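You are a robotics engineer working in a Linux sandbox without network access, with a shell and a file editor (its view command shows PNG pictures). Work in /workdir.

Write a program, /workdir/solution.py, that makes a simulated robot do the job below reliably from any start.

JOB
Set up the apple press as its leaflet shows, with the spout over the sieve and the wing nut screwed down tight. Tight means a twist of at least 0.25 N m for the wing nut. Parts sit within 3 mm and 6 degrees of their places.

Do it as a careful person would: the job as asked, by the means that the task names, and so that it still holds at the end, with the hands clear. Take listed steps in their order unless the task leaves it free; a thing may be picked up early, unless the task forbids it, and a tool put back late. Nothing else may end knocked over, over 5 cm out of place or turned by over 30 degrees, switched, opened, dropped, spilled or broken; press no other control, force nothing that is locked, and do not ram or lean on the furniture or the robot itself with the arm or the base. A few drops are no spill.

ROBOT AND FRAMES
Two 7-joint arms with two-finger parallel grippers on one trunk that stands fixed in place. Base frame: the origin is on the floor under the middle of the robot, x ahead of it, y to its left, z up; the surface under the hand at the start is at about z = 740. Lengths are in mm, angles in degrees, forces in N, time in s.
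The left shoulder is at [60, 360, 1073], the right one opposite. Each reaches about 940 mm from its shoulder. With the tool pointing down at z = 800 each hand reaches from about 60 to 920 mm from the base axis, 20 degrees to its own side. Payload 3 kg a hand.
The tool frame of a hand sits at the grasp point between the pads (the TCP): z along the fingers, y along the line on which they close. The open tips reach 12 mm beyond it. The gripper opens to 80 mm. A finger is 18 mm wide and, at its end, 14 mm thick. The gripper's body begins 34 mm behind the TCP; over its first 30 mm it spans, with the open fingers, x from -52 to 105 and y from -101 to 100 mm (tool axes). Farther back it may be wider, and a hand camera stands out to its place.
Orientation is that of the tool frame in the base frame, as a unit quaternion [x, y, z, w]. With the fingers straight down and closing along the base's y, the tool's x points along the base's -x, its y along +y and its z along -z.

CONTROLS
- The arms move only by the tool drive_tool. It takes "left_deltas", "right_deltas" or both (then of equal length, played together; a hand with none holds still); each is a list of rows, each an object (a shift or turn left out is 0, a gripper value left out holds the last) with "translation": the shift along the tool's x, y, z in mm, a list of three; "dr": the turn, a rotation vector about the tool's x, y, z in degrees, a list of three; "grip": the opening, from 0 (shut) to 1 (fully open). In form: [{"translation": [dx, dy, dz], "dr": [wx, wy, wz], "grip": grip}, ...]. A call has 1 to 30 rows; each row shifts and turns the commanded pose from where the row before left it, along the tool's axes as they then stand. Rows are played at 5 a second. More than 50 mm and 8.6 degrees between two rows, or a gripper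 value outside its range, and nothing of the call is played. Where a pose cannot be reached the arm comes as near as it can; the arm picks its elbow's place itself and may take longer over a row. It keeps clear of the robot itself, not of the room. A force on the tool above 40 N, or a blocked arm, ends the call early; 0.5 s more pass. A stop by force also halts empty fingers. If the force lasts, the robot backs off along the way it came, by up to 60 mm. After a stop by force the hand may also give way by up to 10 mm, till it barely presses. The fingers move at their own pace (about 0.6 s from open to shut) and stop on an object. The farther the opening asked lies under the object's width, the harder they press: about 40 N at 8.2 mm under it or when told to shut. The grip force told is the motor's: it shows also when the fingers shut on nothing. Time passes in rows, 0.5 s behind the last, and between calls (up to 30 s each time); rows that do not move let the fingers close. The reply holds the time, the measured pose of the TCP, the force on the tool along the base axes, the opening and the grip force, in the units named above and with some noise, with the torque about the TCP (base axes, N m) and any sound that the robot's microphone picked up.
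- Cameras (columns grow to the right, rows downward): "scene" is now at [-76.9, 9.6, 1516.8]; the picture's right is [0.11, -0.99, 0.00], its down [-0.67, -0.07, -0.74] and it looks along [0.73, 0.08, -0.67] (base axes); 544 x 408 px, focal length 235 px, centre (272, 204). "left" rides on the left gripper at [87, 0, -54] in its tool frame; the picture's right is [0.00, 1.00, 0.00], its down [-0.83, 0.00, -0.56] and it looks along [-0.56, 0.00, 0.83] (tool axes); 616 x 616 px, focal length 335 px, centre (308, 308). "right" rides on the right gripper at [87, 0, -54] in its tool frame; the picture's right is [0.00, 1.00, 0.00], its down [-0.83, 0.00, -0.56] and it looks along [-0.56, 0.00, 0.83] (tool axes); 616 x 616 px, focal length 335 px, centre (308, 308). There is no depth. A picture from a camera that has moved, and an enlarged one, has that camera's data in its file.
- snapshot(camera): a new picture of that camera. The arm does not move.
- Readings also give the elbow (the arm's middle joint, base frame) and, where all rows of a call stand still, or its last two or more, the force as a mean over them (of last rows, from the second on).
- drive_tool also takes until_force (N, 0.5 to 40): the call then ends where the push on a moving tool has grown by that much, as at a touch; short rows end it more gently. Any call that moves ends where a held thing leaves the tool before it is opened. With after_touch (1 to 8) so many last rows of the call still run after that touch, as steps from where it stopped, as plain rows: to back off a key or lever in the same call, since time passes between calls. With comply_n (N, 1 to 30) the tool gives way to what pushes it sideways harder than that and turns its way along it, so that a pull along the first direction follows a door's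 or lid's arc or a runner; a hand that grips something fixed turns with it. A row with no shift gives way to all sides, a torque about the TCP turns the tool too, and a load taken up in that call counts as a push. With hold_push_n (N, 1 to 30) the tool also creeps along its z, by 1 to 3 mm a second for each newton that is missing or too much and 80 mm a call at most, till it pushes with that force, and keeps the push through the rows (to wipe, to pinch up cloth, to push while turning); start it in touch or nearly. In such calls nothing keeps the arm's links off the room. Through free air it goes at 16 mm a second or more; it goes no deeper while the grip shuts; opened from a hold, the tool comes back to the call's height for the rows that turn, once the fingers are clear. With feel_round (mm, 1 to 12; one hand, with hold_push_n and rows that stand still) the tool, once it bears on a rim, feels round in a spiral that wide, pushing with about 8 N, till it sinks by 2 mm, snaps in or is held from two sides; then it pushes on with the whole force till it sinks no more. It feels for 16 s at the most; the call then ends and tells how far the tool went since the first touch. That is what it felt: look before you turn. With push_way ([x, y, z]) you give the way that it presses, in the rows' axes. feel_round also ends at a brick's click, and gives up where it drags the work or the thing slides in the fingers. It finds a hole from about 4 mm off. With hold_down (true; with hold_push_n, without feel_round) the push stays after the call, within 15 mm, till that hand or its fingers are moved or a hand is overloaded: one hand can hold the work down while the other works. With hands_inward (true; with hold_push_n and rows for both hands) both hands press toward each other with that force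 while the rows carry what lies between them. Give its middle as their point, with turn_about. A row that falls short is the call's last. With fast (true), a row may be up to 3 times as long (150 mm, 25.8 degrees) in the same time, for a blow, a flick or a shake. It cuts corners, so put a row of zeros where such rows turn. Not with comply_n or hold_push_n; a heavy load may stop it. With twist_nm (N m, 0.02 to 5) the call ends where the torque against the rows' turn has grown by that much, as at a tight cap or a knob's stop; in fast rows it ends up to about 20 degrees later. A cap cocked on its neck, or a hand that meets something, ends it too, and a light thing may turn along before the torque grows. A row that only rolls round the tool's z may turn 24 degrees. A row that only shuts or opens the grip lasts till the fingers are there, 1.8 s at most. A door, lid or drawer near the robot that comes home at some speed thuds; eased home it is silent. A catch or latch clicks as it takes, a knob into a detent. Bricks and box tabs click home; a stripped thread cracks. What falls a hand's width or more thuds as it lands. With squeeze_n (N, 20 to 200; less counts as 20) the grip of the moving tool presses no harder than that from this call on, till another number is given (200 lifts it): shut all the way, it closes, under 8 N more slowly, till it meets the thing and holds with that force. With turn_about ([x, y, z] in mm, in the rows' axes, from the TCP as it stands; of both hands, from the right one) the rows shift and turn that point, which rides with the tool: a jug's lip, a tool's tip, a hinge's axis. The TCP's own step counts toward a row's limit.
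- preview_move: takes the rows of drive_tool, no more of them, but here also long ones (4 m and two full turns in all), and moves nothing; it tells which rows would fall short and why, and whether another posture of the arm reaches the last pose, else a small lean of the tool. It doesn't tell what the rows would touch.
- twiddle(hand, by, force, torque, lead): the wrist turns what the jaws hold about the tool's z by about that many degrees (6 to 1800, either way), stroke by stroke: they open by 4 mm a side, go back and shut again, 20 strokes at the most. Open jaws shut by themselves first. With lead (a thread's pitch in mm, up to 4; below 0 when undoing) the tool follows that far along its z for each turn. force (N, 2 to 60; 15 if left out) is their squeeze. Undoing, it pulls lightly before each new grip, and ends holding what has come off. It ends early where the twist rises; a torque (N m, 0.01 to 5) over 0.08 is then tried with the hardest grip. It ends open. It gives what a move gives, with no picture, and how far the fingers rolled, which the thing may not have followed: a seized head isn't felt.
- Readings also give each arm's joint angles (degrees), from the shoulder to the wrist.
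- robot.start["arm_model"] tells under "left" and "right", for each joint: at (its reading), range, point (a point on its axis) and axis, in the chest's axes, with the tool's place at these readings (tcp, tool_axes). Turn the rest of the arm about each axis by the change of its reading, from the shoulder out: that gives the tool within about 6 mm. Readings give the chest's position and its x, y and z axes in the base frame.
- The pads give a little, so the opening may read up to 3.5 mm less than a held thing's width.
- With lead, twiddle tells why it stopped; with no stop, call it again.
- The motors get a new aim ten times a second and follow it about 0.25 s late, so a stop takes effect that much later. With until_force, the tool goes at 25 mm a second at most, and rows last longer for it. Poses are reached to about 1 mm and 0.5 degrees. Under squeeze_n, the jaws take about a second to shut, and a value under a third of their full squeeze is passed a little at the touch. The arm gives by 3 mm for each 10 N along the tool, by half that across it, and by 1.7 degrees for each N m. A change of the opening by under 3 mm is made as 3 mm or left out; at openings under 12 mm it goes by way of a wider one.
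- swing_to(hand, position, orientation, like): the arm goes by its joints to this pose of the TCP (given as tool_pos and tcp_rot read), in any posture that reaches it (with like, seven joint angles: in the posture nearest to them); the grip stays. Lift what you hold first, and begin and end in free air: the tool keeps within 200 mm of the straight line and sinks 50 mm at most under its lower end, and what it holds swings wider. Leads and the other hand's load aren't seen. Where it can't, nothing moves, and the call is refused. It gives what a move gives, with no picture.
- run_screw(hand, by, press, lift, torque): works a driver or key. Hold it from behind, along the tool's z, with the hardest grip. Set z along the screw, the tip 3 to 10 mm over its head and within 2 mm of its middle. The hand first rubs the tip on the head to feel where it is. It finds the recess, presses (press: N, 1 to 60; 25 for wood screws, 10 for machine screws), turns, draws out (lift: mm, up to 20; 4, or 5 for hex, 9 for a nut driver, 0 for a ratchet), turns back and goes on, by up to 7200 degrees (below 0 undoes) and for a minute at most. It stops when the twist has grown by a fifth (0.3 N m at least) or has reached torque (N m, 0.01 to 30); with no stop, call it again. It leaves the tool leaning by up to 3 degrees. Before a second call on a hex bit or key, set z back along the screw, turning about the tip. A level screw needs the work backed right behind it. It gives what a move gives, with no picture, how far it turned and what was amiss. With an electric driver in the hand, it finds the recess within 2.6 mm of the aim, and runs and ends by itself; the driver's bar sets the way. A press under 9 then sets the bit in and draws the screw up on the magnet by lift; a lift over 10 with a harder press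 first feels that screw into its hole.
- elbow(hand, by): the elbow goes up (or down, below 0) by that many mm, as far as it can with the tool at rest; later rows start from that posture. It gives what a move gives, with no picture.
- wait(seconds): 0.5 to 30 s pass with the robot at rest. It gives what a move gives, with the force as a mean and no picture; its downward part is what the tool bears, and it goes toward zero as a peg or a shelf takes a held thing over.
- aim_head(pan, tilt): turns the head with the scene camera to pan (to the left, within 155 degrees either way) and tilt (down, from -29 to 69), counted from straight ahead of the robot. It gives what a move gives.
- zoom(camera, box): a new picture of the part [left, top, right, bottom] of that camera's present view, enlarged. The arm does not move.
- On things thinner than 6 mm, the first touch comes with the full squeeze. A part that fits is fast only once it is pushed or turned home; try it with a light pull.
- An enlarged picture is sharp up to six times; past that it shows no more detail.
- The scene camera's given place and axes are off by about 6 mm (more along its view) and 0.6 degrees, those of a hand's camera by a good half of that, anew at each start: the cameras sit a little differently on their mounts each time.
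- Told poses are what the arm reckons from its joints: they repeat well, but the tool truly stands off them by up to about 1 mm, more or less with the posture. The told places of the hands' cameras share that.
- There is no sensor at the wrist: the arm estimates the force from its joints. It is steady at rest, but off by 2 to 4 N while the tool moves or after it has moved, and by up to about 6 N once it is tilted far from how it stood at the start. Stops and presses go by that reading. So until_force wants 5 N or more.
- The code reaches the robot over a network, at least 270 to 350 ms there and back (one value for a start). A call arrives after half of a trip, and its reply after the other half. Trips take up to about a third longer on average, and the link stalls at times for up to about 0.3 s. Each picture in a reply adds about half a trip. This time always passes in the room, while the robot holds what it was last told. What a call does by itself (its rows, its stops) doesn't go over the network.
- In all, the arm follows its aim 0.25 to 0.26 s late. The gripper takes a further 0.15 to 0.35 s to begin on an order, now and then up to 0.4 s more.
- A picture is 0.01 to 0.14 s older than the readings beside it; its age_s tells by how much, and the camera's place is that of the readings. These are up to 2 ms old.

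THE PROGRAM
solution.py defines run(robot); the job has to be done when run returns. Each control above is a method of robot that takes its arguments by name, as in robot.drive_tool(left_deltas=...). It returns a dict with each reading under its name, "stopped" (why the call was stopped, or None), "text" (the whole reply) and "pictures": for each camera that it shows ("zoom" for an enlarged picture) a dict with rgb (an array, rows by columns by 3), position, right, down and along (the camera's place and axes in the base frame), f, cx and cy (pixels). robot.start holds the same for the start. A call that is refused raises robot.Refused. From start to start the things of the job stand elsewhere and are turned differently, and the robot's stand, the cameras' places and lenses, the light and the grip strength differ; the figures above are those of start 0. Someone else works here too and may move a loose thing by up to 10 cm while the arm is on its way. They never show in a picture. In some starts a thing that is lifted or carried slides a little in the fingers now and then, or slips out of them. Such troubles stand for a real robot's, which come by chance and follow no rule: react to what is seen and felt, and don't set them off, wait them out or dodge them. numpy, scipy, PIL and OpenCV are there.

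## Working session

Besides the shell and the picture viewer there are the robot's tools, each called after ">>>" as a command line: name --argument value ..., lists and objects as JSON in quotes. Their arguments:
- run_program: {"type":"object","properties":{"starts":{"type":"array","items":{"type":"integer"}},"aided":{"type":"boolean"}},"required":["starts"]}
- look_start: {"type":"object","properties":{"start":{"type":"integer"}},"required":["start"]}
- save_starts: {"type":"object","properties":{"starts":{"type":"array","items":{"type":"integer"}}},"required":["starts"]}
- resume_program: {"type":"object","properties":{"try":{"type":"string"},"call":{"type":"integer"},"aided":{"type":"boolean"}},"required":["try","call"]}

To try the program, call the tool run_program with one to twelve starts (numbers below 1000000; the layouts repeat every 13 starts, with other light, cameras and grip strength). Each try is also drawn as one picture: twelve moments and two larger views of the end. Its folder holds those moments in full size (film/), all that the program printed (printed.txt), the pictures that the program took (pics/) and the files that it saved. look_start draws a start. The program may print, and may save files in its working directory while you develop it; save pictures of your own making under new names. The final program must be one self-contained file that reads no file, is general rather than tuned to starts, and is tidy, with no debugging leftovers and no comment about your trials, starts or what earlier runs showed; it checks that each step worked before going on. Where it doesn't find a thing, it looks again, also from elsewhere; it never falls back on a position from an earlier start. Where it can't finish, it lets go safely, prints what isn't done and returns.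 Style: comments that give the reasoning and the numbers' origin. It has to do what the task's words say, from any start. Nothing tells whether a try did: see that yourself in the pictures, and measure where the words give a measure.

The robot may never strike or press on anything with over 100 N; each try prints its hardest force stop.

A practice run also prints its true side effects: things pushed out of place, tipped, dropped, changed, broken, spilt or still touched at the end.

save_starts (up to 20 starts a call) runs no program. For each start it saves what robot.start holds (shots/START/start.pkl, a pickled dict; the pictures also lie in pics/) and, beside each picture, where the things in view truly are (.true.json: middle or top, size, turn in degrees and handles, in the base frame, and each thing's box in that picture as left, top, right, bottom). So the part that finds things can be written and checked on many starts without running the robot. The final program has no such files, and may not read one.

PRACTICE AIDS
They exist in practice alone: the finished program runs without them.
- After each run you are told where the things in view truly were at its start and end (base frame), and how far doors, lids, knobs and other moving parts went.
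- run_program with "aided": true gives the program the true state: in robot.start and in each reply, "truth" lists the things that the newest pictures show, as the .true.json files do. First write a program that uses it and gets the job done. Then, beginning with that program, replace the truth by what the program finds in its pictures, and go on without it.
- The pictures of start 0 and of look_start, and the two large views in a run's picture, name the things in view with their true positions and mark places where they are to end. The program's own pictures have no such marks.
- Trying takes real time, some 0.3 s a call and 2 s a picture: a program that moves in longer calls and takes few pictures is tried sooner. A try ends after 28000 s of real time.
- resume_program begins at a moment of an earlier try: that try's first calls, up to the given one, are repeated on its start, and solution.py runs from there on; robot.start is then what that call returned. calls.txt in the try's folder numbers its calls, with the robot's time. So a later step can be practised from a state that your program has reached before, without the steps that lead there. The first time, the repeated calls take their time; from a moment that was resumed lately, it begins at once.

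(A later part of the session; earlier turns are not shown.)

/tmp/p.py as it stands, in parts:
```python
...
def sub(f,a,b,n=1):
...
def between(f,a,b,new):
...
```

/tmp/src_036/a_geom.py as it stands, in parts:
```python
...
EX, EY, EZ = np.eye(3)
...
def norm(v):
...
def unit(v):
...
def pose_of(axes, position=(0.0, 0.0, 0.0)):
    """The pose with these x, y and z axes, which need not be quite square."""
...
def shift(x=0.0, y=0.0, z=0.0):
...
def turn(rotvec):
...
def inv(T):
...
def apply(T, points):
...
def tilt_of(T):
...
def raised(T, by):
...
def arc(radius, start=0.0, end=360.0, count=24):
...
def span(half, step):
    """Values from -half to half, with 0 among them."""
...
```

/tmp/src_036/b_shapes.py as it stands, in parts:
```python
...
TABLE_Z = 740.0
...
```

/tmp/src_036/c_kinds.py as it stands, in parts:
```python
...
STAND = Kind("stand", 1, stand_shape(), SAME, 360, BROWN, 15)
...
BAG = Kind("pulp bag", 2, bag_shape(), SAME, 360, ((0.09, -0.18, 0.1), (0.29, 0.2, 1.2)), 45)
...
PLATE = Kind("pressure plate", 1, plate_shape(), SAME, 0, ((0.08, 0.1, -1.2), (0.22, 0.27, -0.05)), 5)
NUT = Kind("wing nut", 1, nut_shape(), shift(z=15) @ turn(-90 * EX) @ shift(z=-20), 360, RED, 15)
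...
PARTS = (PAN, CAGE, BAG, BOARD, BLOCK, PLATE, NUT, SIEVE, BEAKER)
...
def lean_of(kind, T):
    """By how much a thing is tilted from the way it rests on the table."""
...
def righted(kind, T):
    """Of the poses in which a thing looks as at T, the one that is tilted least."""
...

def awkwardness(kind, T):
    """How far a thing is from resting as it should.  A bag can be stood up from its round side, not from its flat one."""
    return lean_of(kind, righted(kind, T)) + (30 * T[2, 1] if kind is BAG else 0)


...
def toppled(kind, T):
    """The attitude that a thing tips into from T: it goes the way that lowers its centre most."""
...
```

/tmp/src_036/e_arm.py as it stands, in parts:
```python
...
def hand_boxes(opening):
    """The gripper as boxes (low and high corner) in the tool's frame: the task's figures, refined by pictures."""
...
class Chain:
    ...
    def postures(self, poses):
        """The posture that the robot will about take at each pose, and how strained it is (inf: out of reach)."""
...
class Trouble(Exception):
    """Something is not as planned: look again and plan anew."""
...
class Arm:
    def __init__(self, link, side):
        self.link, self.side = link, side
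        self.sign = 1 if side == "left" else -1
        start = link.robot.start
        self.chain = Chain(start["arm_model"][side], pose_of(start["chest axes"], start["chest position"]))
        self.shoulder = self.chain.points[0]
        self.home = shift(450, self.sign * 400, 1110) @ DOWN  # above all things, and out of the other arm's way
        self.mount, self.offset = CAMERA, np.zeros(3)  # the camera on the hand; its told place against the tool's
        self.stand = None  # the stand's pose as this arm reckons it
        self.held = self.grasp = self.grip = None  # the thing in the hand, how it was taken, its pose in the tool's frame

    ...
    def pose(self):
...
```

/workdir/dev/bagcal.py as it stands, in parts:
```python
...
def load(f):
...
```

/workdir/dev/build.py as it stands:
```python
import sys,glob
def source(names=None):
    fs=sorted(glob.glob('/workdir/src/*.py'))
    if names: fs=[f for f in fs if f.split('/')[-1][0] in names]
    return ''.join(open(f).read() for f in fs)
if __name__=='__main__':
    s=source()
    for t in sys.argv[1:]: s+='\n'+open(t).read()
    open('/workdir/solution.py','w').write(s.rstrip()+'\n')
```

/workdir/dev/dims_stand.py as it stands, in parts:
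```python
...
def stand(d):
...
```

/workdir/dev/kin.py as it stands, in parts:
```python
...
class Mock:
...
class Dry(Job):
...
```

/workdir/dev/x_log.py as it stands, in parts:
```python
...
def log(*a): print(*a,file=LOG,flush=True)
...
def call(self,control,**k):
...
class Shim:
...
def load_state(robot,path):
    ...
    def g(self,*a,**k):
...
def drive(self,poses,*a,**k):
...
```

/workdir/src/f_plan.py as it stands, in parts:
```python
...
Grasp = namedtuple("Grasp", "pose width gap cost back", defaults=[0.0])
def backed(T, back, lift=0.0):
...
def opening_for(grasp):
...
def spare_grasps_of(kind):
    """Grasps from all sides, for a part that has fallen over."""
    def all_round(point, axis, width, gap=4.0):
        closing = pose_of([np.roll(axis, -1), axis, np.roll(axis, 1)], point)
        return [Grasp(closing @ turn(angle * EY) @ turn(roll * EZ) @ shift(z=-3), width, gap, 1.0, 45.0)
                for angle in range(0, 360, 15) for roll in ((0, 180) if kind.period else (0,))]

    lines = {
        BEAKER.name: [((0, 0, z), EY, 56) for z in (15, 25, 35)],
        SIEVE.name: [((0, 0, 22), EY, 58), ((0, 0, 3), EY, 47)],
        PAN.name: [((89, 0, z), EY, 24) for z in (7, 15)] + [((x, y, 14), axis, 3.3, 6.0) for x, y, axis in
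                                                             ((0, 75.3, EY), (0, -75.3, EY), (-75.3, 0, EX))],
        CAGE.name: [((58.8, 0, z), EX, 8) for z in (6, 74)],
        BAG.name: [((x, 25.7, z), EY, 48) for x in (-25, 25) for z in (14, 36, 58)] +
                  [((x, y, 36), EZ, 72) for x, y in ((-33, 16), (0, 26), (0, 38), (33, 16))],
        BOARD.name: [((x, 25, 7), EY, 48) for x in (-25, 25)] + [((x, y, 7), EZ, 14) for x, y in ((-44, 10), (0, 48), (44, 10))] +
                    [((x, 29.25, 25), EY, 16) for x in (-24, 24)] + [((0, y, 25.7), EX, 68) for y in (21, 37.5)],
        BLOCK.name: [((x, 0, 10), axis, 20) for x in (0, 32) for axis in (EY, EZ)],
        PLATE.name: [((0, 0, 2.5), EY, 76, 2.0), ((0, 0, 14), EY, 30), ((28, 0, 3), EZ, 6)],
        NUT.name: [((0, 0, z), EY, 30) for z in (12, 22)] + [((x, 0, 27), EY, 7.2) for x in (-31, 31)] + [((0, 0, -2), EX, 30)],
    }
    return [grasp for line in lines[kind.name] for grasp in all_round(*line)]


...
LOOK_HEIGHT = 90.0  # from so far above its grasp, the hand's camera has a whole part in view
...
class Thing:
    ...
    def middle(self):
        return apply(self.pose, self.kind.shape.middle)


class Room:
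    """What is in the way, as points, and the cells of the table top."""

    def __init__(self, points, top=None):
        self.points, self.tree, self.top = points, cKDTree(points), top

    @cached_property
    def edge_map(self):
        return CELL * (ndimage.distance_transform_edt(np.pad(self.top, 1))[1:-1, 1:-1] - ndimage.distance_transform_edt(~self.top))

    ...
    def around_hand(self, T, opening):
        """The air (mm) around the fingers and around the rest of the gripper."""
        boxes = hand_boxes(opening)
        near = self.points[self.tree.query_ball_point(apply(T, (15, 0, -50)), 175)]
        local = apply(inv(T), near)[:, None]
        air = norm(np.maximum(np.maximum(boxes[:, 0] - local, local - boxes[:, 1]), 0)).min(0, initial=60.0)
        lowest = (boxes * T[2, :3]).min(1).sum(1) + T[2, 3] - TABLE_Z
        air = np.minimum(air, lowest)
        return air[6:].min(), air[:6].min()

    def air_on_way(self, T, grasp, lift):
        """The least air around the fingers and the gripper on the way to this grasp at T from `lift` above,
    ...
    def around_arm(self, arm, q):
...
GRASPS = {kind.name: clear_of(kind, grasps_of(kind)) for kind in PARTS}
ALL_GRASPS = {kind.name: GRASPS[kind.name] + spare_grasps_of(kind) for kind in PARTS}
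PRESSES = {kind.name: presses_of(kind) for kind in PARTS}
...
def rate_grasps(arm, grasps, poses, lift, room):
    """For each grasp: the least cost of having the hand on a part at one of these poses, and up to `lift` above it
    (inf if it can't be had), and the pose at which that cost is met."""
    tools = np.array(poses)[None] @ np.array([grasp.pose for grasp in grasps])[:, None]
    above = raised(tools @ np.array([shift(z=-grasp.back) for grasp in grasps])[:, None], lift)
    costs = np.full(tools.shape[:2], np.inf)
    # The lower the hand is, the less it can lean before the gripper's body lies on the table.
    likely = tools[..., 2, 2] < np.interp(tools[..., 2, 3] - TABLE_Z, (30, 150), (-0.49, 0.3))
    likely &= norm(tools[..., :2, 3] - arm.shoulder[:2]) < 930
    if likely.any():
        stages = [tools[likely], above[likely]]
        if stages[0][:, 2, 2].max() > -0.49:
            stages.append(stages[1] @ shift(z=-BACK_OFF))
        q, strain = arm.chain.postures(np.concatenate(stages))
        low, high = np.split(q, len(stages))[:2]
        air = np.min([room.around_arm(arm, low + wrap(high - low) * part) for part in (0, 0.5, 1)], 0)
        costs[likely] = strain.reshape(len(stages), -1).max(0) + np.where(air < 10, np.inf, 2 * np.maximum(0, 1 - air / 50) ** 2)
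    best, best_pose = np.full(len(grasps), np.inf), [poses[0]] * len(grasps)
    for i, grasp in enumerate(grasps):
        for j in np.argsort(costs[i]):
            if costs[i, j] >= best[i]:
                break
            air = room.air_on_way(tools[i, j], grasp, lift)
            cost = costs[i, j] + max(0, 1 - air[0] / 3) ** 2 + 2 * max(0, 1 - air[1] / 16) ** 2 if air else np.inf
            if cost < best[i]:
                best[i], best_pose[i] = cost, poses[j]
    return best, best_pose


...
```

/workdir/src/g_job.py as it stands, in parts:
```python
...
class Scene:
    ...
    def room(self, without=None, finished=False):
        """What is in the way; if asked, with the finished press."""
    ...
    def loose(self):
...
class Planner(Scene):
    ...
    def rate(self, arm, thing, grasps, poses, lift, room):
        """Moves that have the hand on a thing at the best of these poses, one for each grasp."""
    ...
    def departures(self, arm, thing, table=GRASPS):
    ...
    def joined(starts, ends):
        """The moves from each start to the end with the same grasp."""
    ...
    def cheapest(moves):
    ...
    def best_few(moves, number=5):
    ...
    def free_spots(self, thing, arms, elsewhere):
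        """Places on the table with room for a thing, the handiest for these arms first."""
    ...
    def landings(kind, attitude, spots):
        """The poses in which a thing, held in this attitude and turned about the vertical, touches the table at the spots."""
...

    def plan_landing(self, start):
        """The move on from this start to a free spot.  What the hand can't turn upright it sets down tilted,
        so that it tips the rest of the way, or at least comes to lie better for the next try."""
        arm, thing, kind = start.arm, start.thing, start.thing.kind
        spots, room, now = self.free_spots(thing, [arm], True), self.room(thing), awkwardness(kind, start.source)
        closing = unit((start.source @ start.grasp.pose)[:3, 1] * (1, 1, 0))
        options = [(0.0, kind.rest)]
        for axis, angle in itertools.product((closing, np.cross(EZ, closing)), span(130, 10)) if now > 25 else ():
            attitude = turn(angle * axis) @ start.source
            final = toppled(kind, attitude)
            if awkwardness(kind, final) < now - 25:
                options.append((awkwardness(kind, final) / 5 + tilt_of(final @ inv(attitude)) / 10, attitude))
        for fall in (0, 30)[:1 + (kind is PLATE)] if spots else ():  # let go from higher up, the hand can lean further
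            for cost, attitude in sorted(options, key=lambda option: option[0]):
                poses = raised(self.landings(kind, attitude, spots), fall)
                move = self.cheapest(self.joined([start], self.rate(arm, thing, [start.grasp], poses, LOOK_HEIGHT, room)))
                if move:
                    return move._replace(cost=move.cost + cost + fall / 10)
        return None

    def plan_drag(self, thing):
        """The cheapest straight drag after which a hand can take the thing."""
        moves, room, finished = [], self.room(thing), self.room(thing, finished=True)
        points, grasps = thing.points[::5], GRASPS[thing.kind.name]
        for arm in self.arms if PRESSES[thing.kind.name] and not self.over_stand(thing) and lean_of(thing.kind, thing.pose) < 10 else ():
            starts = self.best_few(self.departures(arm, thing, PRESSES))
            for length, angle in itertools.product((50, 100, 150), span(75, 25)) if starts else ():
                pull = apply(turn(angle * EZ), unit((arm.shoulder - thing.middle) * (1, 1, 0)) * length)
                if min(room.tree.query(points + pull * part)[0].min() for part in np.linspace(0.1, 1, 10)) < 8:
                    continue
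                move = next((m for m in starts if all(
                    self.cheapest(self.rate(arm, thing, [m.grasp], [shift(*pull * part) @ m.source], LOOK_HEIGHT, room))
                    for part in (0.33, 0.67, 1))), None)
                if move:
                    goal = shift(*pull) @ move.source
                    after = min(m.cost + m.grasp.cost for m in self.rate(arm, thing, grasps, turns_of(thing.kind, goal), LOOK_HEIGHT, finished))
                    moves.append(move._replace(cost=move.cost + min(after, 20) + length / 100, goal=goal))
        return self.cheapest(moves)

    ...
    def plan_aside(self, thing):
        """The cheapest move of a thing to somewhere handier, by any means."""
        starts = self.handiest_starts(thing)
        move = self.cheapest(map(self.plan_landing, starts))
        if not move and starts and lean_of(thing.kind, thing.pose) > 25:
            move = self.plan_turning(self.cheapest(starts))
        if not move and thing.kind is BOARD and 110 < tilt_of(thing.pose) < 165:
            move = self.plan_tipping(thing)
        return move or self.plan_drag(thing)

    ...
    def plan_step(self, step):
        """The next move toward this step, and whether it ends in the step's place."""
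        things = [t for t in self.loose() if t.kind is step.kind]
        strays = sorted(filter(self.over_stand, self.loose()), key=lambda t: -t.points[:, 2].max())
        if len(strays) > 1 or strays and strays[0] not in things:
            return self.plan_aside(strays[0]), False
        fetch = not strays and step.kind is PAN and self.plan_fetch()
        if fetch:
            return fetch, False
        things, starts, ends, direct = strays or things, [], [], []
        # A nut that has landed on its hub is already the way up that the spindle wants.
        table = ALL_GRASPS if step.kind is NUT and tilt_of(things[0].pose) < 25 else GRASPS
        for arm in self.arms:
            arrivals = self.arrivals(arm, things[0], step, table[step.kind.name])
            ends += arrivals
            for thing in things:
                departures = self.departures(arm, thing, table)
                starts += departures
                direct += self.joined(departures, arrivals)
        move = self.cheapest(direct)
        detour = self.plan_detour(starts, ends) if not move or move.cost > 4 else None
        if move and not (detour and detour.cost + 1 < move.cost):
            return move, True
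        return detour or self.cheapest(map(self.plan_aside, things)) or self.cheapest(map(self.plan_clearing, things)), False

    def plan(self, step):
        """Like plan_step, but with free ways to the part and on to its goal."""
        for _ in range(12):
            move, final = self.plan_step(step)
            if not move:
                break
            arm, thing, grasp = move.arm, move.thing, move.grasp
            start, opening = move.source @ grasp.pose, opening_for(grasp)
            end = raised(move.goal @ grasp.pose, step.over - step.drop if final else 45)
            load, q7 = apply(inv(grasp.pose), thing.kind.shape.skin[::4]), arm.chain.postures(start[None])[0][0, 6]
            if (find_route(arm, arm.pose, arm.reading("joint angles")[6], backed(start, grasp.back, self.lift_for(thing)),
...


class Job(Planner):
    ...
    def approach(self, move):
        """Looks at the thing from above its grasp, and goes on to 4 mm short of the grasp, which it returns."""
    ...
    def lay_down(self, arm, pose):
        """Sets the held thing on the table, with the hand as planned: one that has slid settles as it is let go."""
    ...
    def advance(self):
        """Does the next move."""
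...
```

```bash
cd /workdir && for s in 38 40; do python3 dev/lg.py 037_start$s 0 9999 0 | grep -E "DROP|TROUBLE|confirm" | cut -c1-190; done
```

```text
54 == DROP beaker 34 [716.1 -25. 920.6]
55 TROUBLE put a beaker slipped out of the fingers
76 !! confirm beaker (array([714.56,-24.03,783.23]),0,array([-0.,-0.,1.])) truth ([714.0,-24.0,783.0],0)
117 == DROP drip pan 11 [ 627.8 113.8 1011.4]
118 TROUBLE put a drip pan slipped out of the fingers
141 !! confirm drip pan (array([718.85,104.58,762.57]),9,array([ 0.01,-0.15,0.99])) truth ([719.0,104.0,763.0],9)
197 == DROP cage 6 [ 674. -197.5 1021.7]
198 TROUBLE put a cage slipped out of the fingers
219 !! confirm cage (array([ 727.5 ,-201.83,780.11]),0,array([0.,0.,1.])) truth ([727.0,-202.0,780.0],0)
260 == DROP pulp bag 33 [ 642.2 -55.8 1109. ]
261 TROUBLE put a pulp bag slipped out of the fingers
286 !! confirm pulp bag (array([637.92,-28.07,859.6 ]),1,array([-0. ,0.02,1. ])) truth ([638.0,-28.0,859.0],0)
347 == DROP pulp bag 4 [616.3 135.7 951. ]
348 TROUBLE put a pulp bag slipped out of the fingers
370 !! confirm pulp bag (array([624.41,185.07,776.08]),0,array([-0.,0.,1.])) truth ([624.0,185.0,776.0],0)
479 == DROP block 9 [ 547.5 -146.2 985.9]
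480 TROUBLE put a block slipped out of the fingers
501 !! confirm block (array([ 512.92,-145.74,750.02]),0,array([-0.,0.,1.])) truth ([512.0,-146.0,750.0],0)
573 == DROP wing nut 18 [ 617.4 189.4 1031.1]
574 TROUBLE put a wing nut slipped out of the fingers
596 !! confirm wing nut (array([575.69,79.52,755.27]),16,array([-0.28,-0.96,-0.01])) truth ([575.0,79.0,755.0],90)
609 TROUBLE advance no hand can get at a wing nut
622 TROUBLE advance no hand can get at a wing nut
635 TROUBLE advance no hand can get at a wing nut
648 TROUBLE advance no hand can get at a wing nut
661 TROUBLE advance no hand can get at a wing nut
52 == DROP beaker 19 [794.6 202.9 884. ]
53 TROUBLE put a beaker slipped out of the fingers
75 !! confirm beaker (array([807.12,218.12,765.04]),0,array([ 0.,-0.,1.])) truth ([807.0,218.0,765.0],0)
99 TROUBLE take a sieve slipped out of the fingers
119 !! confirm sieve (array([496.6 ,488.27,753.64]),0,array([0.,0.,1.])) truth ([496.0,488.0,753.0],0)
140 == DROP sieve 3 [497.9 390.9 820.1]
141 TROUBLE put a sieve slipped out of the fingers
161 !! confirm sieve (array([502.04,422.73,753.59]),0,array([ 0.,-0.,1.])) truth ([501.0,423.0,753.0],0)
216 TROUBLE put a cage slipped out of the fingers
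237 !! confirm cage (array([ 758.45,-218.76,780.06]),0,array([0.,0.,1.])) truth ([758.0,-219.0,780.0],0)
334 == DROP pulp bag 14 [790.1 280.8 973.2]
335 TROUBLE put a pulp bag slipped out of the fingers
357 !! confirm pulp bag (array([803.55,320.76,776.05]),0,array([0.,0.,1.])) truth ([804.0,320.0,776.0],0)
396 == DROP half-moon board 4 [ 601.2 -328.4 884.2]
397 TROUBLE put a half-moon board slipped out of the fingers
418 !! confirm half-moon board (array([ 583.02,-334.3 ,756.08]),0,array([-0.,0.,1.])) truth ([583.0,-334.0,756.0],0)
455 TROUBLE put the left hand has no free way
456 == DROP half-moon board 3 [771.3 164.6 834.9]
457 TROUBLE lay_down a half-moon board slipped out of the fingers
480 !! confirm half-moon board (array([790.32,123.33,756.06]),0,array([-0.,0.,1.])) truth ([790.0,124.0,756.0],0)
502 TROUBLE lay_down a half-moon board slipped out of the fingers
524 !! confirm half-moon board (array([659.62,349.01,756.09]),0,array([0.,0.,1.])) truth ([659.0,349.0,756.0],0)
562 == DROP block 24 [ 560.3 -110.8 855.6]
563 TROUBLE put a block slipped out of the fingers
584 !! confirm block (array([ 553.28,-115.33,750.08]),0,array([-0.,-0.,1.])) truth ([553.0,-116.0,750.0],0)
626 == DROP block 2 [ 598.3 -118.5 876.2]
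627 TROUBLE put a block slipped out of the fingers
648 !! confirm block (array([ 532.11,-185.49,750.04]),0,array([ 0.,-0.,1.])) truth ([532.0,-186.0,750.0],180)
688 == DROP block 2 [704.4 -79. 835.5]
689 TROUBLE put a block slipped out of the fingers
710 !! confirm block (array([706.31,-74.41,750.08]),0,array([ 0.,-0.,1.])) truth ([706.0,-75.0,750.0],0)
769 == DROP pressure plate 13 [ 557.9 -35.5 1030.8]
770 TROUBLE put a pressure plate slipped out of the fingers
792 !! confirm pressure plate (array([548.15,-58.45,749.99]),0,array([0.,0.,1.])) truth ([548.0,-59.0,750.0],0)
834 == DROP wing nut 24 [ 596.8 59.8 1062.6]
835 TROUBLE put a wing nut slipped out of the fingers
887 !! confirm wing nut (array([852.4 ,141.25,755.12]),15,array([-0.26,-0.97,-0. ])) truth ([852.0,141.0,755.0],90)
900 TROUBLE advance no hand can get at a wing nut
913 TROUBLE advance no hand can get at a wing nut
926 TROUBLE advance no hand can get at a wing nut
939 TROUBLE advance no hand can get at a wing nut
952 TROUBLE advance no hand can get at a wing nut
```

```bash
cd /workdir && python3 dev/lg.py 037_start37 300 313 3 | cut -c1-260; python3 dev/lg.py 037_start36 462 472 3 | cut -c1-200;  python3 dev/lg.py 037_start36 541 549 3 | cut -c1-200; ls runs/037_start3[68]/state* runs/037_start40/state_[89]* | tr '\n' ' '; cat dev/t_plan.py | head -20
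```

```text
# 037_start37
 300 t=816 l n=5 p=[656.5,104.8,1137.3] F=[-0.6,-2.4,1.3] M=[0.37,0.03,0.19] o=58.3 g=0.0 q7=-178.6 q=[0.3,1.2,22.9]
 err [-0.9 -0.1 0.2 0.2 -0.4 0.2]
 301 t=817 wait r n=0 {'seconds': 0.5} p=[452.6,-401.1,1112.4] F=[-0.3,1.2,0.2] M=[-0.23,0.24,-0.2] o=22.0 g=0.0 q7=-11.8 q=[-19.8,-29.2,12.2]
302 == take pulp bag right g520 cost=1.8 from [625.08 264.35 791.22] yaw 177 to [ 619.79 -103.47 792.48] yaw -123 cpu=129
 303 t=855 l n=30 p=[451.3,401.0,1110.1] F=[-0.1,-2.3,0.5] M=[0.21,-0.19,0.08] o=58.3 g=0.0 q7=-13.2 q=[-22.8,-29.9,14.9]
 err [ 1.3 1. 0.1 0. 0.1 -0.2]
 304 t=862 r n=26 p=[564.2,231.2,896.2] F=[-1.9,-1.0,-2.9] M=[-0.07,-0.13,-0.02] o=79.9 g=0.0 q7=-78.9 q=[32.0,50.1,31.0]
 err [ 1.3 -0.7 -1.9 -0.2 -0.1 -0.1]
 305 fit bag share=0.95 d=[ 0.11 0.29 -0. 0. -0. -0.06] at=[625.19 264.64 791.22] yaw=176.6 tilt=90.0
 306 t=868 r n=4 u p=[589.1,230.1,775.5] F=[-3.3,-0.8,-0.7] M=[-0.16,-0.1,0.2] o=79.9 g=0.0 q7=-75.6 q=[34.9,65.4,26.3]
 err [ 0.6 -0.7 -0.5 -0.2 -0.1 -0. ]
 307 t=869 r n=1 u p=[590.2,231.5,772.9] F=[-1.9,0.3,0.1] M=[-0.24,0.1,-0.04] o=79.9 g=0.1 q7=-75.4 q=[34.9,66.0,26.2]
 err [-0.8 0.9 0. 0.4 -0.1 -0.1]
 308 t=871 r n=1 p=[590.4,231.1,773.1] F=[-1.4,0.3,-0.5] M=[-0.16,0.13,0.05] o=72.0 g=25.3 q7=-75.3 q=[34.9,65.9,26.2]
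 309 fit bag share=0.93 d=[ 0.1 -0.29 -0.1 0.23 -0.06 0.24] at=[625.31 264.6 791.24] yaw=176.5 tilt=90.3
 310 t=874 r n=1 {'until_force': 14.0} p=[590.4,230.8,803.2] F=[-0.9,-0.2,-4.1] M=[-0.14,0.19,-0.08] o=72.0 g=25.9 q7=-76.8 q=[34.1,62.3,27.1]
 err [ 0. -0.3 0.1 -0.1 0.1 -0. ]
310 == lay_down
 311 t=878 r n=30 p=[582.8,216.8,999.4] F=[-2.3,-1.5,-3.0] M=[-0.02,0.2,0.06] o=72.0 g=26.2 q7=-81.7 q=[31.6,44.7,33.8]
 312 t=879 r n=29 p=[582.8,217.1,999.6] F=[-2.1,-1.5,-2.9] M=[-0.02,0.26,0.07] o=72.0 g=25.8 q7=-81.6 q=[31.6,44.7,33.8]
 err [-49.4 367.2 180.5 0.1 0.2 -70.8]
312 TROUBLE lay_down the right hand fell short
312 == recover
312 TROUBLE recover there is no room to put a pulp bag down
312 == recover
312 TROUBLE recover there is no room to put a pulp bag down
312 == recover
312 TROUBLE recover there is no room to put a pulp bag down
312 == recover
312 TROUBLE recover there is no room to put a pulp bag down
312 == recover
312 TROUBLE recover there is no room to put a pulp bag down
 313 t=890 r n=6 u p=[583.9,216.7,790.7] F=[-1.1,2.2,-2.9] M=[-0.38,0.08,-0.01] o=72.0 g=25.5 q7=-69.5 q=[36.2,63.1,26.0] STOP6 the force on the tool 
# 037_start36
 462 t=1201 l n=26 p=[450.0,400.5,1111.2] F=[-0.7,-0.1,-1.3] M=[0.07,-0.01,0.01] o=80.0 g=0.0 q7=-33.1 q=[-61.4,-43.8,45.7]
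 err [ 0. 0.5 1.2 -0.1 0.2 -0.2]
 463 t=1204 swing l n=0 {'hand': 'left','position': [450.0,400.5,1111.2],'orientation': [0.002,1.0,-0.001,-0.002],'like': [-7.620045131894954,-29.073477488311582,1.444531780167688,141.57254430188314,0
463 == take pulp bag left g516 cost=1.0 from [706.08 428.14 790.78] yaw -107 to [631.79 264.37 792.44] yaw -47 cpu=171
 464 t=1220 l n=17 p=[728.8,383.3,908.4] F=[-1.5,-1.5,-1.2] M=[0.1,-0.16,-0.09] o=80.0 g=0.1 q7=-98.1 q=[-4.1,29.9,3.9]
 err [ 0. 1.4 0.1 0.2 -0.1 0.3]
 465 fit bag share=0.93 d=[-0.13 0.22 -0. 0. 0. -0.05] at=[705.95 427.62 790.78] yaw=-107.2 tilt=88.8
 466 t=1227 l n=4 u p=[731.1,387.0,778.0] F=[-1.1,-1.4,-0.5] M=[-0.03,0.02,0.09] o=80.0 g=0.1 q7=-95.2 q=[-3.5,44.3,2.2]
 err [-0.1 0.1 0.3 0.1 -0.1 -0.2]
 467 t=1228 l n=1 u p=[731.1,388.0,773.2] F=[-2.0,-0.9,-0.7] M=[-0.06,-0.11,0.03] o=80.0 g=0.1 q7=-95.2 q=[-3.6,44.8,2.1]
 err [-0.4 0.6 -0.6 0.1 -0.1 -0.2]
 468 t=1230 l n=1 p=[731.4,388.1,773.2] F=[-0.7,-1.2,-2.9] M=[0.08,-0.16,-0.01] o=72.0 g=44.2 q7=-95.4 q=[-3.7,45.0,2.2]
 469 fit bag share=0.89 d=[ 0.06 0.03 0. 0.15 -0.09 0.06] at=[705.72 427.87 791.01] yaw=-107.4 tilt=89.0
 470 t=1232 l n=1 {'until_force': 14.0} p=[731.9,387.7,803.5] F=[-1.8,-1.3,-3.9] M=[0.02,-0.12,-0.17] o=72.0 g=43.6 q7=-96.2 q=[-4.2,41.5,3.1]
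 err [ 0.5 -0.4 0.3 -0.1 0.2 0. ]
470 == lay_down
 471 t=1235 l n=11 p=[683.4,276.6,818.0] F=[-1.4,-1.1,-1.5] M=[0.05,-0.04,-0.04] o=11.6 g=0.1 q7=-38.4 q=[12.9,36.6,-4.3] STOP9 the held thing left t 
471 TROUBLE lay_down a pulp bag slipped out of the fingers
471 == recover
471 == search pulp bag
 472 t=1238 l n=10 p=[631.1,391.5,1034.0] F=[-1.4,-2.1,-0.8] M=[0.13,-0.08,-0.13] o=0.0 g=30.3 q7=-68.8 q=[2.8,7.2,-4.5]
 err [-0.2 -0.2 -0.1 0.1 -0.1 -0.1]
# 037_start36
541 !! confirm pulp bag (array([655.2 ,292.58,765.05]),90,array([-0.16,-0.99,0.01])) truth ([655.0,292.0,765.0],90)
541 == take pulp bag left g62 cost=4.7 from [634.6 262.51 790.91] yaw -41 to [678.93 278.76 740. ] yaw 60 cpu=219
 542 t=1437 l n=17 p=[653.3,329.6,895.0] F=[-1.9,-1.3,-1.3] M=[0.14,-0.13,-0.13] o=49.0 g=0.0 q7=-140.3 q=[-3.6,45.5,-3.4]
 err [ 0.1 -0. 0.7 -0.1 0.1 0.1]
 543 fit bag share=0.88 d=[-0.34 0.48 0.01 0. -0. -0.36] at=[633.52 260.74 790.92] yaw=-41.3 tilt=89.6
 544 t=1442 l n=3 u p=[651.8,327.0,808.2] F=[-0.9,-1.8,0.9] M=[0.13,-0.22,-0.01] o=49.0 g=0.0 q7=-142.9 q=[-4.0,53.7,-2.1]
 err [-0.7 -0.7 -0.1 -0.1 0.1 -0.1]
 545 t=1442 l n=1 u p=[652.7,328.5,804.4] F=[-1.6,-2.1,-0.5] M=[0.14,-0.29,0.05] o=49.0 g=0.0 q7=-143.0 q=[-4.1,54.3,-2.1]
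 err [ 0.2 0.8 0.1 -0.1 0.1 -0.1]
 546 t=1444 l n=1 p=[652.7,327.9,804.5] F=[-2.1,-1.8,2.6] M=[0.11,-0.27,0.04] o=42.2 g=44.0 q7=-142.9 q=[-4.1,54.2,-2.0]
 547 fit bag share=0.94 d=[ 0.21 0.78 -0.68 -1.1 0.12 -0.35] at=[634.33 260.92 790.97] yaw=-40.3 tilt=89.2
 548 t=1446 l n=1 {'until_force': 14.0} p=[652.3,327.8,818.6] F=[-2.0,-1.6,-0.9] M=[-0.02,-0.1,-0.03] o=0.0 g=32.0 q7=-142.6 q=[-4.3,52.2,-1.9] STOP1 the held thing left t 
548 TROUBLE take a pulp bag slipped out of the fingers
548 == recover
548 == search pulp bag
 549 t=1450 l n=13 p=[625.9,380.7,1034.0] F=[-1.9,-2.8,-1.2] M=[0.12,-0.16,-0.16] o=0.0 g=32.0 q7=-70.0 q=[15.0,6.6,-16.0]
 err [ 0.4 1. -0.1 -0.1 0.2 0. ]
runs/037_start36/state_104.pkl runs/037_start36/state_122.pkl runs/037_start36/state_140.pkl runs/037_start36/state_149.pkl runs/037_start36/state_184.pkl runs/037_start36/state_198.pkl runs/037_start36/state_222.pkl runs/037_start36/state_232.pkl runs/037_start36/state_267.pkl runs/037_start36/state_284.pkl runs/037_start36/state_293.pkl runs/037_start36/state_328.pkl runs/037_start36/state_344.pkl runs/037_start36/state_367.pkl runs/037_start36/state_380.pkl runs/037_start36/state_390.pkl runs/037_start36/state_425.pkl runs/037_start36/state_44.pkl runs/037_start36/state_461.pkl runs/037_start36/state_471.pkl runs/037_start36/state_506.pkl runs/037_start36/state_53.pkl runs/037_start36/state_541.pkl runs/037_start36/state_548.pkl runs/037_start36/state_583.pkl runs/037_start36/state_591.pkl runs/037_start36/state_626.pkl runs/037_start36/state_74.pkl runs/037_start36/state_82.pkl runs/037_start38/state_108.pkl runs/037_start38/state_118.pkl runs/037_start38/state_155.pkl runs/037_start38/state_171.pkl runs/037_start38/state_188.pkl runs/037_start38/state_198.pkl runs/037_start38/state_232.pkl runs/037_start38/state_250.pkl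 runs/037_start38/state_261.pkl runs/037_start38/state_300.pkl runs/037_start38/state_324.pkl runs/037_start38/state_336.pkl runs/037_start38/state_348.pkl runs/037_start38/state_384.pkl runs/037_start38/state_402.pkl runs/037_start38/state_420.pkl runs/037_start38/state_437.pkl runs/037_start38/state_44.pkl runs/037_start38/state_453.pkl runs/037_start38/state_470.pkl runs/037_start38/state_480.pkl runs/037_start38/state_514.pkl runs/037_start38/state_530.pkl runs/037_start38/state_546.pkl runs/037_start38/state_55.pkl runs/037_start38/state_563.pkl runs/037_start38/state_574.pkl runs/037_start38/state_609.pkl runs/037_start38/state_622.pkl runs/037_start38/state_635.pkl runs/037_start38/state_648.pkl runs/037_start38/state_661.pkl runs/037_start38/state_89.pkl runs/037_start40/state_808.pkl runs/037_start40/state_824.pkl runs/037_start40/state_835.pkl runs/037_start40/state_900.pkl runs/037_start40/state_913.pkl runs/037_start40/state_92.pkl runs/037_start40/state_926.pkl runs/037_start40/state_939.pkl runs/037_start40/state_952.pkl runs/037_start40/state_99.pkl exec(open('/workdir/dev/common.py').read())
CAL=pickle.load(open('/tmp/cal.pkl','rb'))
class R: pass
IM=[]
for f in SURVEYS[int(sys.argv[1])::int(sys.argv[2])]:
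    truth,log,start=pickle.load(open(f,'rb')); tp=true_poses(truth)
    r=R(); r.start=start; link=Link(r); arms=[Arm(link,s) for s in('left','right')]
    L=[e for e in log if e['tag'] in('survey','stand')]
    views=[hand_view(e['pic'],shift(*CAL[f,e['side']][2])@told_tool(e['pic']),CAL[f,e['side']][0],80) for e in L]
    top=table_map(views); things=[Thing(KINDS[n],T) for n,T in tp]; t0=time.time()
    cl=clutter(views,top,[(t.kind.shape,t.pose) for t in things]); tc=time.time()-t0
    pickle.dump((top,cl),open(f[:-4]+'_clutter.pkl','wb'))
    im=np.dstack([top*60]*3).astype(np.uint8).copy()
    for p in cl[np.argsort(cl[:,2])]: cv2.circle(im,(int((p[1]+800)/4),int((p[0]-360)/4)),2,(255,int((p[2]-740)*.8),0),-1)
    for t in things:
        for p in apply(t.pose,t.kind.shape.skin): im[int((p[0]-360)/4),int((p[1]+800)/4)]=(0,200,255)
    IM.append(im[::-1,::-1])
    S=[t for t in things if t.kind is STAND][0].pose; s=''
    def room(w=None): return Room(np.vstack([cl]+[apply(t.pose,t.kind.shape.skin) for t in things if t is not w]))
    for st in STEPS:
```

```bash
cd /workdir && cat > /tmp/tail.py <<'E'
def run(robot):
  try:
    job=load_state(robot,'/workdir/runs/037_start36/state_425.pkl')
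    bag=[t for t in job.loose() if t.kind is BAG][0]; log(bag.pose)
    arm=job.arms[0]
    for z,y in ((50,45.5),):
        G=[Grasp(pose_of([s*EZ,s*EX,-EY] if np.dot(np.cross(EZ,EX),-EY)>0 else [-s*EZ,s*EX,-EY],(0,y+3,z)),75,2.5,1.0,20.0) for s in (1,-1)]
        ms=job.rate(arm,bag,G,[bag.pose],90,job.room(bag)); log([m.cost for m in ms]); m=job.cheapest(ms) or ms[0]; job.move=m
        tool=job.approach(m)
        arm.drive([backed(tool,-6)],until_force=5); log('depth',(inv(tool)@arm.pose)[:3,3])
        arm.drive([backed(arm.pose,1.0)],rest=1)
        arm.drive([],opening=0,rest=2); arm.link.call('snapshot',camera='left')
        arm.drive([raised(arm.pose,40)],speed=10,rest=2); arm.link.call('snapshot',camera='left')
        if arm.opening>60:
            arm.drive([raised(arm.pose,100)],speed=20)
            arm.drive([arm.pose@turn(-60*EY)],rest=3); arm.link.call('snapshot',camera='left')
  except Exception: log(traceback.format_exc())
E
python3 dev/build.py dev/x_log.py /tmp/tail.py
```

```text
(no output)
```

>>> resume_program --try "037_start36" --call 425 --aided true

```text
start 36: the program ran to its end; ended at 1088 s after 9 calls; force stops 0; side effects: press beaker was dropped, not set down; press bag1 was dropped, not set down; press cage was dropped, not set down; press bag2 was dropped, not set down; picture: runs/038_start36/film.png
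truly, at the start (base frame, mm): press stand middle [577.0, 53.0, 873.0], turned -86.0 degrees; juice beaker middle [505.0, 498.0, 765.0], turned 88.0 degrees; juice sieve middle [542.0, 291.0, 753.0], turned -93.0 degrees; drip pan middle [785.0, 258.0, 751.0], turned -94.0 degrees; slatted cage middle [791.0, -158.0, 780.0], turned 42.0 degrees; apple pulp bag middle [619.0, 197.0, 776.0], turned -177.0 degrees; half-moon board middle [671.0, -472.0, 756.0], turned -176.0 degrees; apple pulp bag middle [754.0, 433.0, 776.0], turned 110.0 degrees; half-moon board middle [775.0, -357.0, 756.0], turned 101.0 degrees; pressing block middle [493.0, -146.0, 750.0], turned -85.0 degrees; pressing block middle [454.0, -254.0, 750.0], turned -81.0 degrees; pressing block middle [587.0, -174.0, 750.0], turned 134.0 degrees; pressing block middle [609.0, -285.0, 750.0], turned 115.0 degrees; pressure plate middle [511.0, -379.0, 750.0], turned 161.0 degrees; wing nut middle [583.0, 457.0, 755.0], turned 90.0 degrees
truly, at the end (base frame, mm): press stand middle [577.0, 53.0, 873.0], turned -86.0 degrees; juice beaker middle [504.0, 48.0, 783.0], turned 21.0 degrees; juice sieve middle [503.0, 48.0, 803.0], turned -74.0 degrees; drip pan middle [596.0, 54.0, 831.0], turned -86.0 degrees; slatted cage middle [606.0, 55.0, 863.0], turned -103.0 degrees; apple pulp bag middle [603.0, 234.0, 766.0], turned -168.0 degrees; half-moon board middle [671.0, -472.0, 756.0], turned -176.0 degrees; apple pulp bag middle [579.0, 54.0, 859.0], turned 93.0 degrees; half-moon board middle [775.0, -357.0, 756.0], turned 101.0 degrees; pressing block middle [493.0, -146.0, 750.0], turned -85.0 degrees; pressing block middle [454.0, -254.0, 750.0], turned -81.0 degrees; pressing block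 middle [587.0, -174.0, 750.0], turned 134.0 degrees; pressing block middle [609.0, -285.0, 750.0], turned 115.0 degrees; pressure plate middle [511.0, -379.0, 750.0], turned 161.0 degrees; wing nut middle [582.0, 379.0, 755.0], turned 88.0 degrees
```

```bash
cd /workdir && cut -c1-220 runs/038_start36/log.txt; ls runs/038_start36/pics
```

```text
[[ -0.98  -0.    -0.2  610.83]
 [ -0.2   -0.01   0.98 199.15]
 [ -0.     1.     0.01 738.41]
 [  0.     0.     0.     1.  ]]
[np.float64(inf), np.float64(0.010612615684007124)]
 426 t=1075 drive l n=21  p=[600.7, 247.3, 897.5] F=[-1.6, -1.5, -1.7] M=[0.03, -0.18, -0.08] o=80.0 g=0.1 q7=-65.5 q=[10.8, 15.2, 1.1]  
     err [ 0.1 -0.2  0.2 -0.1 -0.1  0.1]
 427 snapshot left 
     fit bag share=0.82 d=[ 0.02 -0.33 -0.   -0.   -0.    0.21] at=[610.85 198.81 738.41] yaw=-168.1 tilt=89.5
 428 t=1080 drive l n=4 {'until_force': 7.0} p=[600.5, 247.0, 791.1] F=[-1.9, -2.2, -1.0] M=[0.07, -0.31, 0.11] o=80.0 g=0.1 q7=-66.2 q=[12.9, 28.9, -1.0]  
     err [ 0.1 -0.3 -0.2 -0.1 -0.1 -0.3]
 429 t=1082 drive l n=1 {'until_force': 5} p=[600.5, 247.0, 784.8] F=[-1.9, -0.1, -1.4] M=[-0.02, -0.09, -0.01] o=80.0 g=0.0 q7=-66.2 q=[12.8, 29.8, -0.9] STOP stopped in row 1 (left hand): the force on the tool changed 
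depth [-0.35 -0.03  2.5 ]
 430 t=1083 drive l n=2  p=[600.4, 246.9, 785.7] F=[-1.0, -0.7, -1.6] M=[0.06, 0.04, 0.0] o=80.0 g=0.0 q7=-66.2 q=[12.9, 29.7, -0.9]  
     err [-0.1 -0.1 -0.1  0.   0.   0. ]
 431 t=1085 drive l n=2  p=[601.8, 246.4, 789.5] F=[-2.2, -2.2, 6.1] M=[0.15, -0.15, -0.14] o=68.4 g=41.5 q7=-66.2 q=[12.8, 29.3, -0.9]  
 432 snapshot left 
 433 t=1087 drive l n=6  p=[600.2, 248.0, 805.5] F=[-1.7, -0.7, -0.1] M=[-0.04, -0.18, -0.11] o=0.0 g=0.1 q7=-66.4 q=[12.4, 26.8, -0.6] STOP stopped in row 3 (left hand): the held thing left the tool; the comman 
 434 snapshot left 
478_zoom.json
478_zoom.png
480_left.json
480_left.png
485_left.json
485_left.png
487_left.json
487_left.png
```

```bash
cd /workdir/src && cat > /tmp/e1.py <<'E'
import sys; sys.path.insert(0,'/workdir/dev')
from p import *
C='c_kinds.py'; F='f_plan.py'; G='g_job.py'; E='e_arm.py'
between(C,"def awkwardness","TIPS =","""def slant(kind, T):
    \"\"\"How far a thing is from resting as it should.\"\"\"
    return lean_of(kind, righted(kind, T))


FALLEN = 25.0  # a thing that slants by more has fallen over; the nut rocks by 16 between its wings
""")
sub(E,"shift(450, self.sign * 400, 1110)","shift(430, self.sign * 490, 1110)")
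sub(F,"for x, y in ((-33, 16), (0, 26), (0, 38), (33, 16))]","for x, y in ((-39, 14), (-27, 27), (0, 26), (27, 27), (39, 14))]")
sub(F,"[((0, 0, -2), EX, 30)],","\n                  [((0, 0, -2), EX, 30), ((0, 0, 15), EZ, 30)],")
sub(F,"ALL_GRASPS = {kind.name: GRASPS[kind.name] + spare_grasps_of(kind) for kind in PARTS}",
 "# The hold in a bag's notch is too shallow to pull on.\nALL_GRASPS = {kind.name: [grasp for grasp in GRASPS[kind.name] if grasp.cost < 3] + spare_grasps_of(kind) for kind in PARTS}")
sub(F,"""    likely &= norm(tools[..., :2, 3] - arm.shoulder[:2]) < 930
""","""    likely &= (norm(tools[..., :2, 3] - arm.shoulder[:2]) < 930) & (arm.sign * tools[..., 1, 3] > -280)  # off the other hand
""")
between(G,"    def plan_landing(self, start):","    def plan_drag","""    def plan_landing(self, start):
        \"\"\"The move on from this start to a free spot.  What the hand can't turn upright it sets down tilted,
        so that it tips the rest of the way, or at least comes to lie better for the next try.\"\"\"
        arm, thing, kind = start.arm, start.thing, start.thing.kind
        spots, room, now = self.free_spots(thing, [arm], True), self.room(thing), slant(kind, start.source)
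        attitudes = [kind.rest]
        if now > FALLEN:
            closing = unit((start.source @ start.grasp.pose)[:3, 1] * (1, 1, 0))
            attitudes += [turn(angle * closing) @ start.source for angle in span(130, 10)]
            attitudes += [turn((x, y, 0)) @ kind.rest for tilt in range(10, 51, 8) for x, y in arc(tilt)]
        for fall in (0, 30)[:1 + (kind is PLATE)] if spots else ():  # let go from higher up, the hand can lean further
            options = []
            for attitude in attitudes:
                tool = raised(self.landings(kind, attitude, spots[:1])[0], fall) @ start.grasp.pose
                if over_table(tool, hand_boxes(opening_for(start.grasp))).min() > 3:
                    final = toppled(kind, attitude)
                    if slant(kind, final) < max(now - FALLEN, FALLEN):
                        options.append((slant(kind, final) / 5 + tilt_of(final @ inv(attitude)) / 10 + fall / 10, attitude))
            for cost, attitude in sorted(options, key=lambda option: option[0])[:10]:
                poses = raised(self.landings(kind, attitude, spots), fall)
                move = self.cheapest(self.joined([start], self.rate(arm, thing, [start.grasp], poses, LOOK_HEIGHT, room)))
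                if move:
                    return move._replace(cost=move.cost + cost)
        return None

""")
sub(F,"""        lowest = (boxes * T[2, :3]).min(1).sum(1) + T[2, 3] - TABLE_Z
        air = np.minimum(air, lowest)
""","""        air = np.minimum(air, over_table(T, boxes))
""")
sub(F,"""class Room:
""","""def over_table(T, boxes):
    \"\"\"How high each of these boxes, in the frame T, is above the table.\"\"\"
    return (boxes * T[2, :3]).min(1).sum(1) + T[2, 3] - TABLE_Z


class Room:
""")
sub(G,"and lean_of(thing.kind, thing.pose) < 10 else ():","and not thing.fallen else ():")
sub(G,"if not move and starts and lean_of(thing.kind, thing.pose) > 25:","if not move and starts and thing.fallen:")
sub(F,"""        return apply(self.pose, self.kind.shape.middle)
""","""        return apply(self.pose, self.kind.shape.middle)

    @property
    def fallen(self):
        return slant(self.kind, self.pose) > FALLEN
""")
sub(G,"""        table = ALL_GRASPS if step.kind is NUT and tilt_of(things[0].pose) < 25 else GRASPS
""","""        table = ALL_GRASPS if step.kind is NUT and tilt_of(things[0].pose) < FALLEN else GRASPS
        ready = [t for t in things if table is ALL_GRASPS or not t.fallen]
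""")
sub(G,"""            for thing in things:
                departures""","""            for thing in ready:
                departures""")
sub(G,"""                if not move:
                    raise Trouble(f"there is no room to put a {thing.kind.name} down")
                self.lay_down(arm, move.goal)
""","""                self.lay_down(arm, move.goal if move else self.move.source)
""")
E
python3 /tmp/e1.py; grep -n awkward *; cd ..; cat > dev/dry.py <<'E'
# dry.py run:state ...   plays the planner on from a saved state, until one more step is built
__name__='x'; exec(open('/workdir/dev/kin.py').read())
ALLK={k.name:k for k in (STAND,)+PARTS}
def dry_state(path):
    st=pickle.load(open(path,'rb')); robot=Mock(st['start']); job=Dry(robot); robot.job=job; job.out=[]
    job.things=[Thing(ALLK[n],T) for n,T in st['things']]; job.built=[job.things[k] for k in st['built']]
    job.stand=job.things[0]; job.top,job.clutter=st['top'],st['clutter']
    for a in job.arms: a.stand=job.stand.pose; a.drive([a.home])
    return job
for arg in sys.argv[1:]:
    r,n=arg.split(':'); job=dry_state(glob.glob(f'/workdir/runs/{r}*/state_{n}.pkl')[0]); k=len(job.built); t=time.time(); res='many'
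    for _ in range(6):
        try: job.advance()
        except Trouble as e: res='FAIL '+str(e); break
        if len(job.built)>k: res='ok'; break
    print(arg,res,f'{time.time()-t:.0f}s',*job.out,flush=True)
E
export OMP_NUM_THREADS=1; (timeout 550 python3 dev/kinfall.py 12 bag > /tmp/k1.txt 2>&1 &); timeout 550 python3 dev/dry.py 037_start38:609 037_start40:900 037_start36:425 037_start36:461 037_start36:541 037_start37:$(ls runs/037_start37/state_* | sed 's/.*_//;s/.pkl//' | sort -n | tail -2 | head -1); cat /tmp/k1.txt
```

```text
037_start38:609 FAIL no hand can get at a wing nut 3s
037_start40:900 FAIL no hand can get at a wing nut 2s
037_start36:425 ok 7s aside-bag@5:l5.1/1.0 ->0
037_start36:461 ok 7s aside-bag@5:l5.5/1.0 ->0
037_start36:541 ok 7s aside-bag@5:l5.6/1.0 ->0
037_start37:302 ok 10s aside-bag@5:r5.8/1.0(8s) ->0
bag 0 90 y-1.0 d566 ok 9s aside-bag@5:l6.4/1.0 ->1
bag 1 90 y-1.0 d480 ok 11s aside-bag@5:l5.4/1.0 ->0
bag 2 90 y1.0 d692 ok 12s aside-bag@4:l5.2/3.2 aside-bag@5:l5.8/1.0 ->0
```

```bash
cd /workdir; export OMP_NUM_THREADS=1; cat > dev/t.py <<'E'
import sys; sys.argv=['x']
exec(open('/workdir/dev/dry.py').read())
for p in ('037_start38/state_609','037_start40/state_900'):
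    job=dry_state(f'/workdir/runs/{p}.pkl'); nut=[t for t in job.loose() if t.kind is NUT][0]; print(nut.pose,job.stand.pose[:3,3], 'air',job.room(nut).tree.query(nut.points)[0].min())
    for arm in job.arms:
        for name,T in (('G',GRASPS),('A',ALL_GRASPS),('P',PRESSES)):
            d=job.departures(arm,nut,T); print(arm.side,name,[round(m.cost,1) for m in job.best_few(d,8)],sum(np.isfinite(m.cost) for m in d),end=' | ')
            room=job.room(); free=[g for g in T[NUT.name] if room.air_on_way(nut.pose@g.pose,g,90)]
            tools=np.array([nut.pose@g.pose for g in free]).reshape(-1,4,4)
            if len(free):
                q,st=arm.chain.postures(tools); print('free',len(free),'reach',np.isfinite(st).sum(),'arm air',np.sort(room.around_arm(arm,q[np.isfinite(st)]))[::-1][:5].round() if np.isfinite(st).any() else '')
            else: print('none free')
    cl=job.clutter; print('clutter near',cl[norm(cl[:,:2]-nut.middle[:2])<130][:,0].min(initial=9999))
E
timeout 300 python3 dev/t.py; cat /tmp/k1.txt
```

```text
[[  0.13  -0.03  -0.99 595.5 ]
 [  0.95  -0.28   0.13  76.84]
 [ -0.28  -0.96  -0.01 755.38]
 [  0.     0.     0.     1.  ]] [611.02 -31.6  740.19] air 2.754445362581012
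left G [] 0 | none free
left A [np.float64(0.7)] 1 | free 1 reach 1 arm air [36.]
left P [np.float64(0.3), np.float64(0.5), np.float64(0.4), np.float64(0.7), np.float64(0.5), np.float64(0.6), np.float64(0.6), np.float64(0.3)] 83 | free 113 reach 94 arm air [103.  92.  85.  84.  84.]
right G [] 0 | none free
right A [] 0 | free 1 reach 0 arm air 
right P [np.float64(0.2), np.float64(0.2), np.float64(0.2), np.float64(0.7), np.float64(0.4), np.float64(0.4), np.float64(0.2), np.float64(0.7)] 65 | free 113 reach 67 arm air [101.  92.  85.  84.  84.]
clutter near 9999.0
[[  0.88  -0.24   0.4  844.41]
 [ -0.39   0.1    0.92 122.92]
 [ -0.26  -0.97  -0.   755.17]
 [  0.     0.     0.     1.  ]] [610.46  87.16 740.03] air 8.42426478153953
left G [] 0 | free 6 reach 1 arm air [2.]
left A [] 0 | free 10 reach 4 arm air [  2. -33. -57. -57.]
left P [] 0 | free 31 reach 15 arm air [ -9. -39. -39. -41. -44.]
right G [] 0 | free 6 reach 0 arm air 
right A [] 0 | free 10 reach 0 arm air 
right P [] 0 | free 31 reach 0 arm air 
clutter near 899.1140704616498
bag 0 90 y-1.0 d566 ok 9s aside-bag@5:l6.4/1.0 ->1
bag 1 90 y-1.0 d480 ok 11s aside-bag@5:l5.4/1.0 ->0
bag 2 90 y1.0 d692 ok 12s aside-bag@4:l5.2/3.2 aside-bag@5:l5.8/1.0 ->0
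bag 3 180 y-0.0 d507 ok 15s aside-bag@5:l27.7/1.0 ->90 aside-bag@5:l5.6/1.0 ->0 aside-bag@5:l1.1/0.2
bag 4 90 y-1.0 d608 ok 10s aside-bag@5:l5.6/1.0 ->0
bag 5 90 y-1.0 d547 ok 10s aside-bag@5:l5.5/1.0 ->0
```

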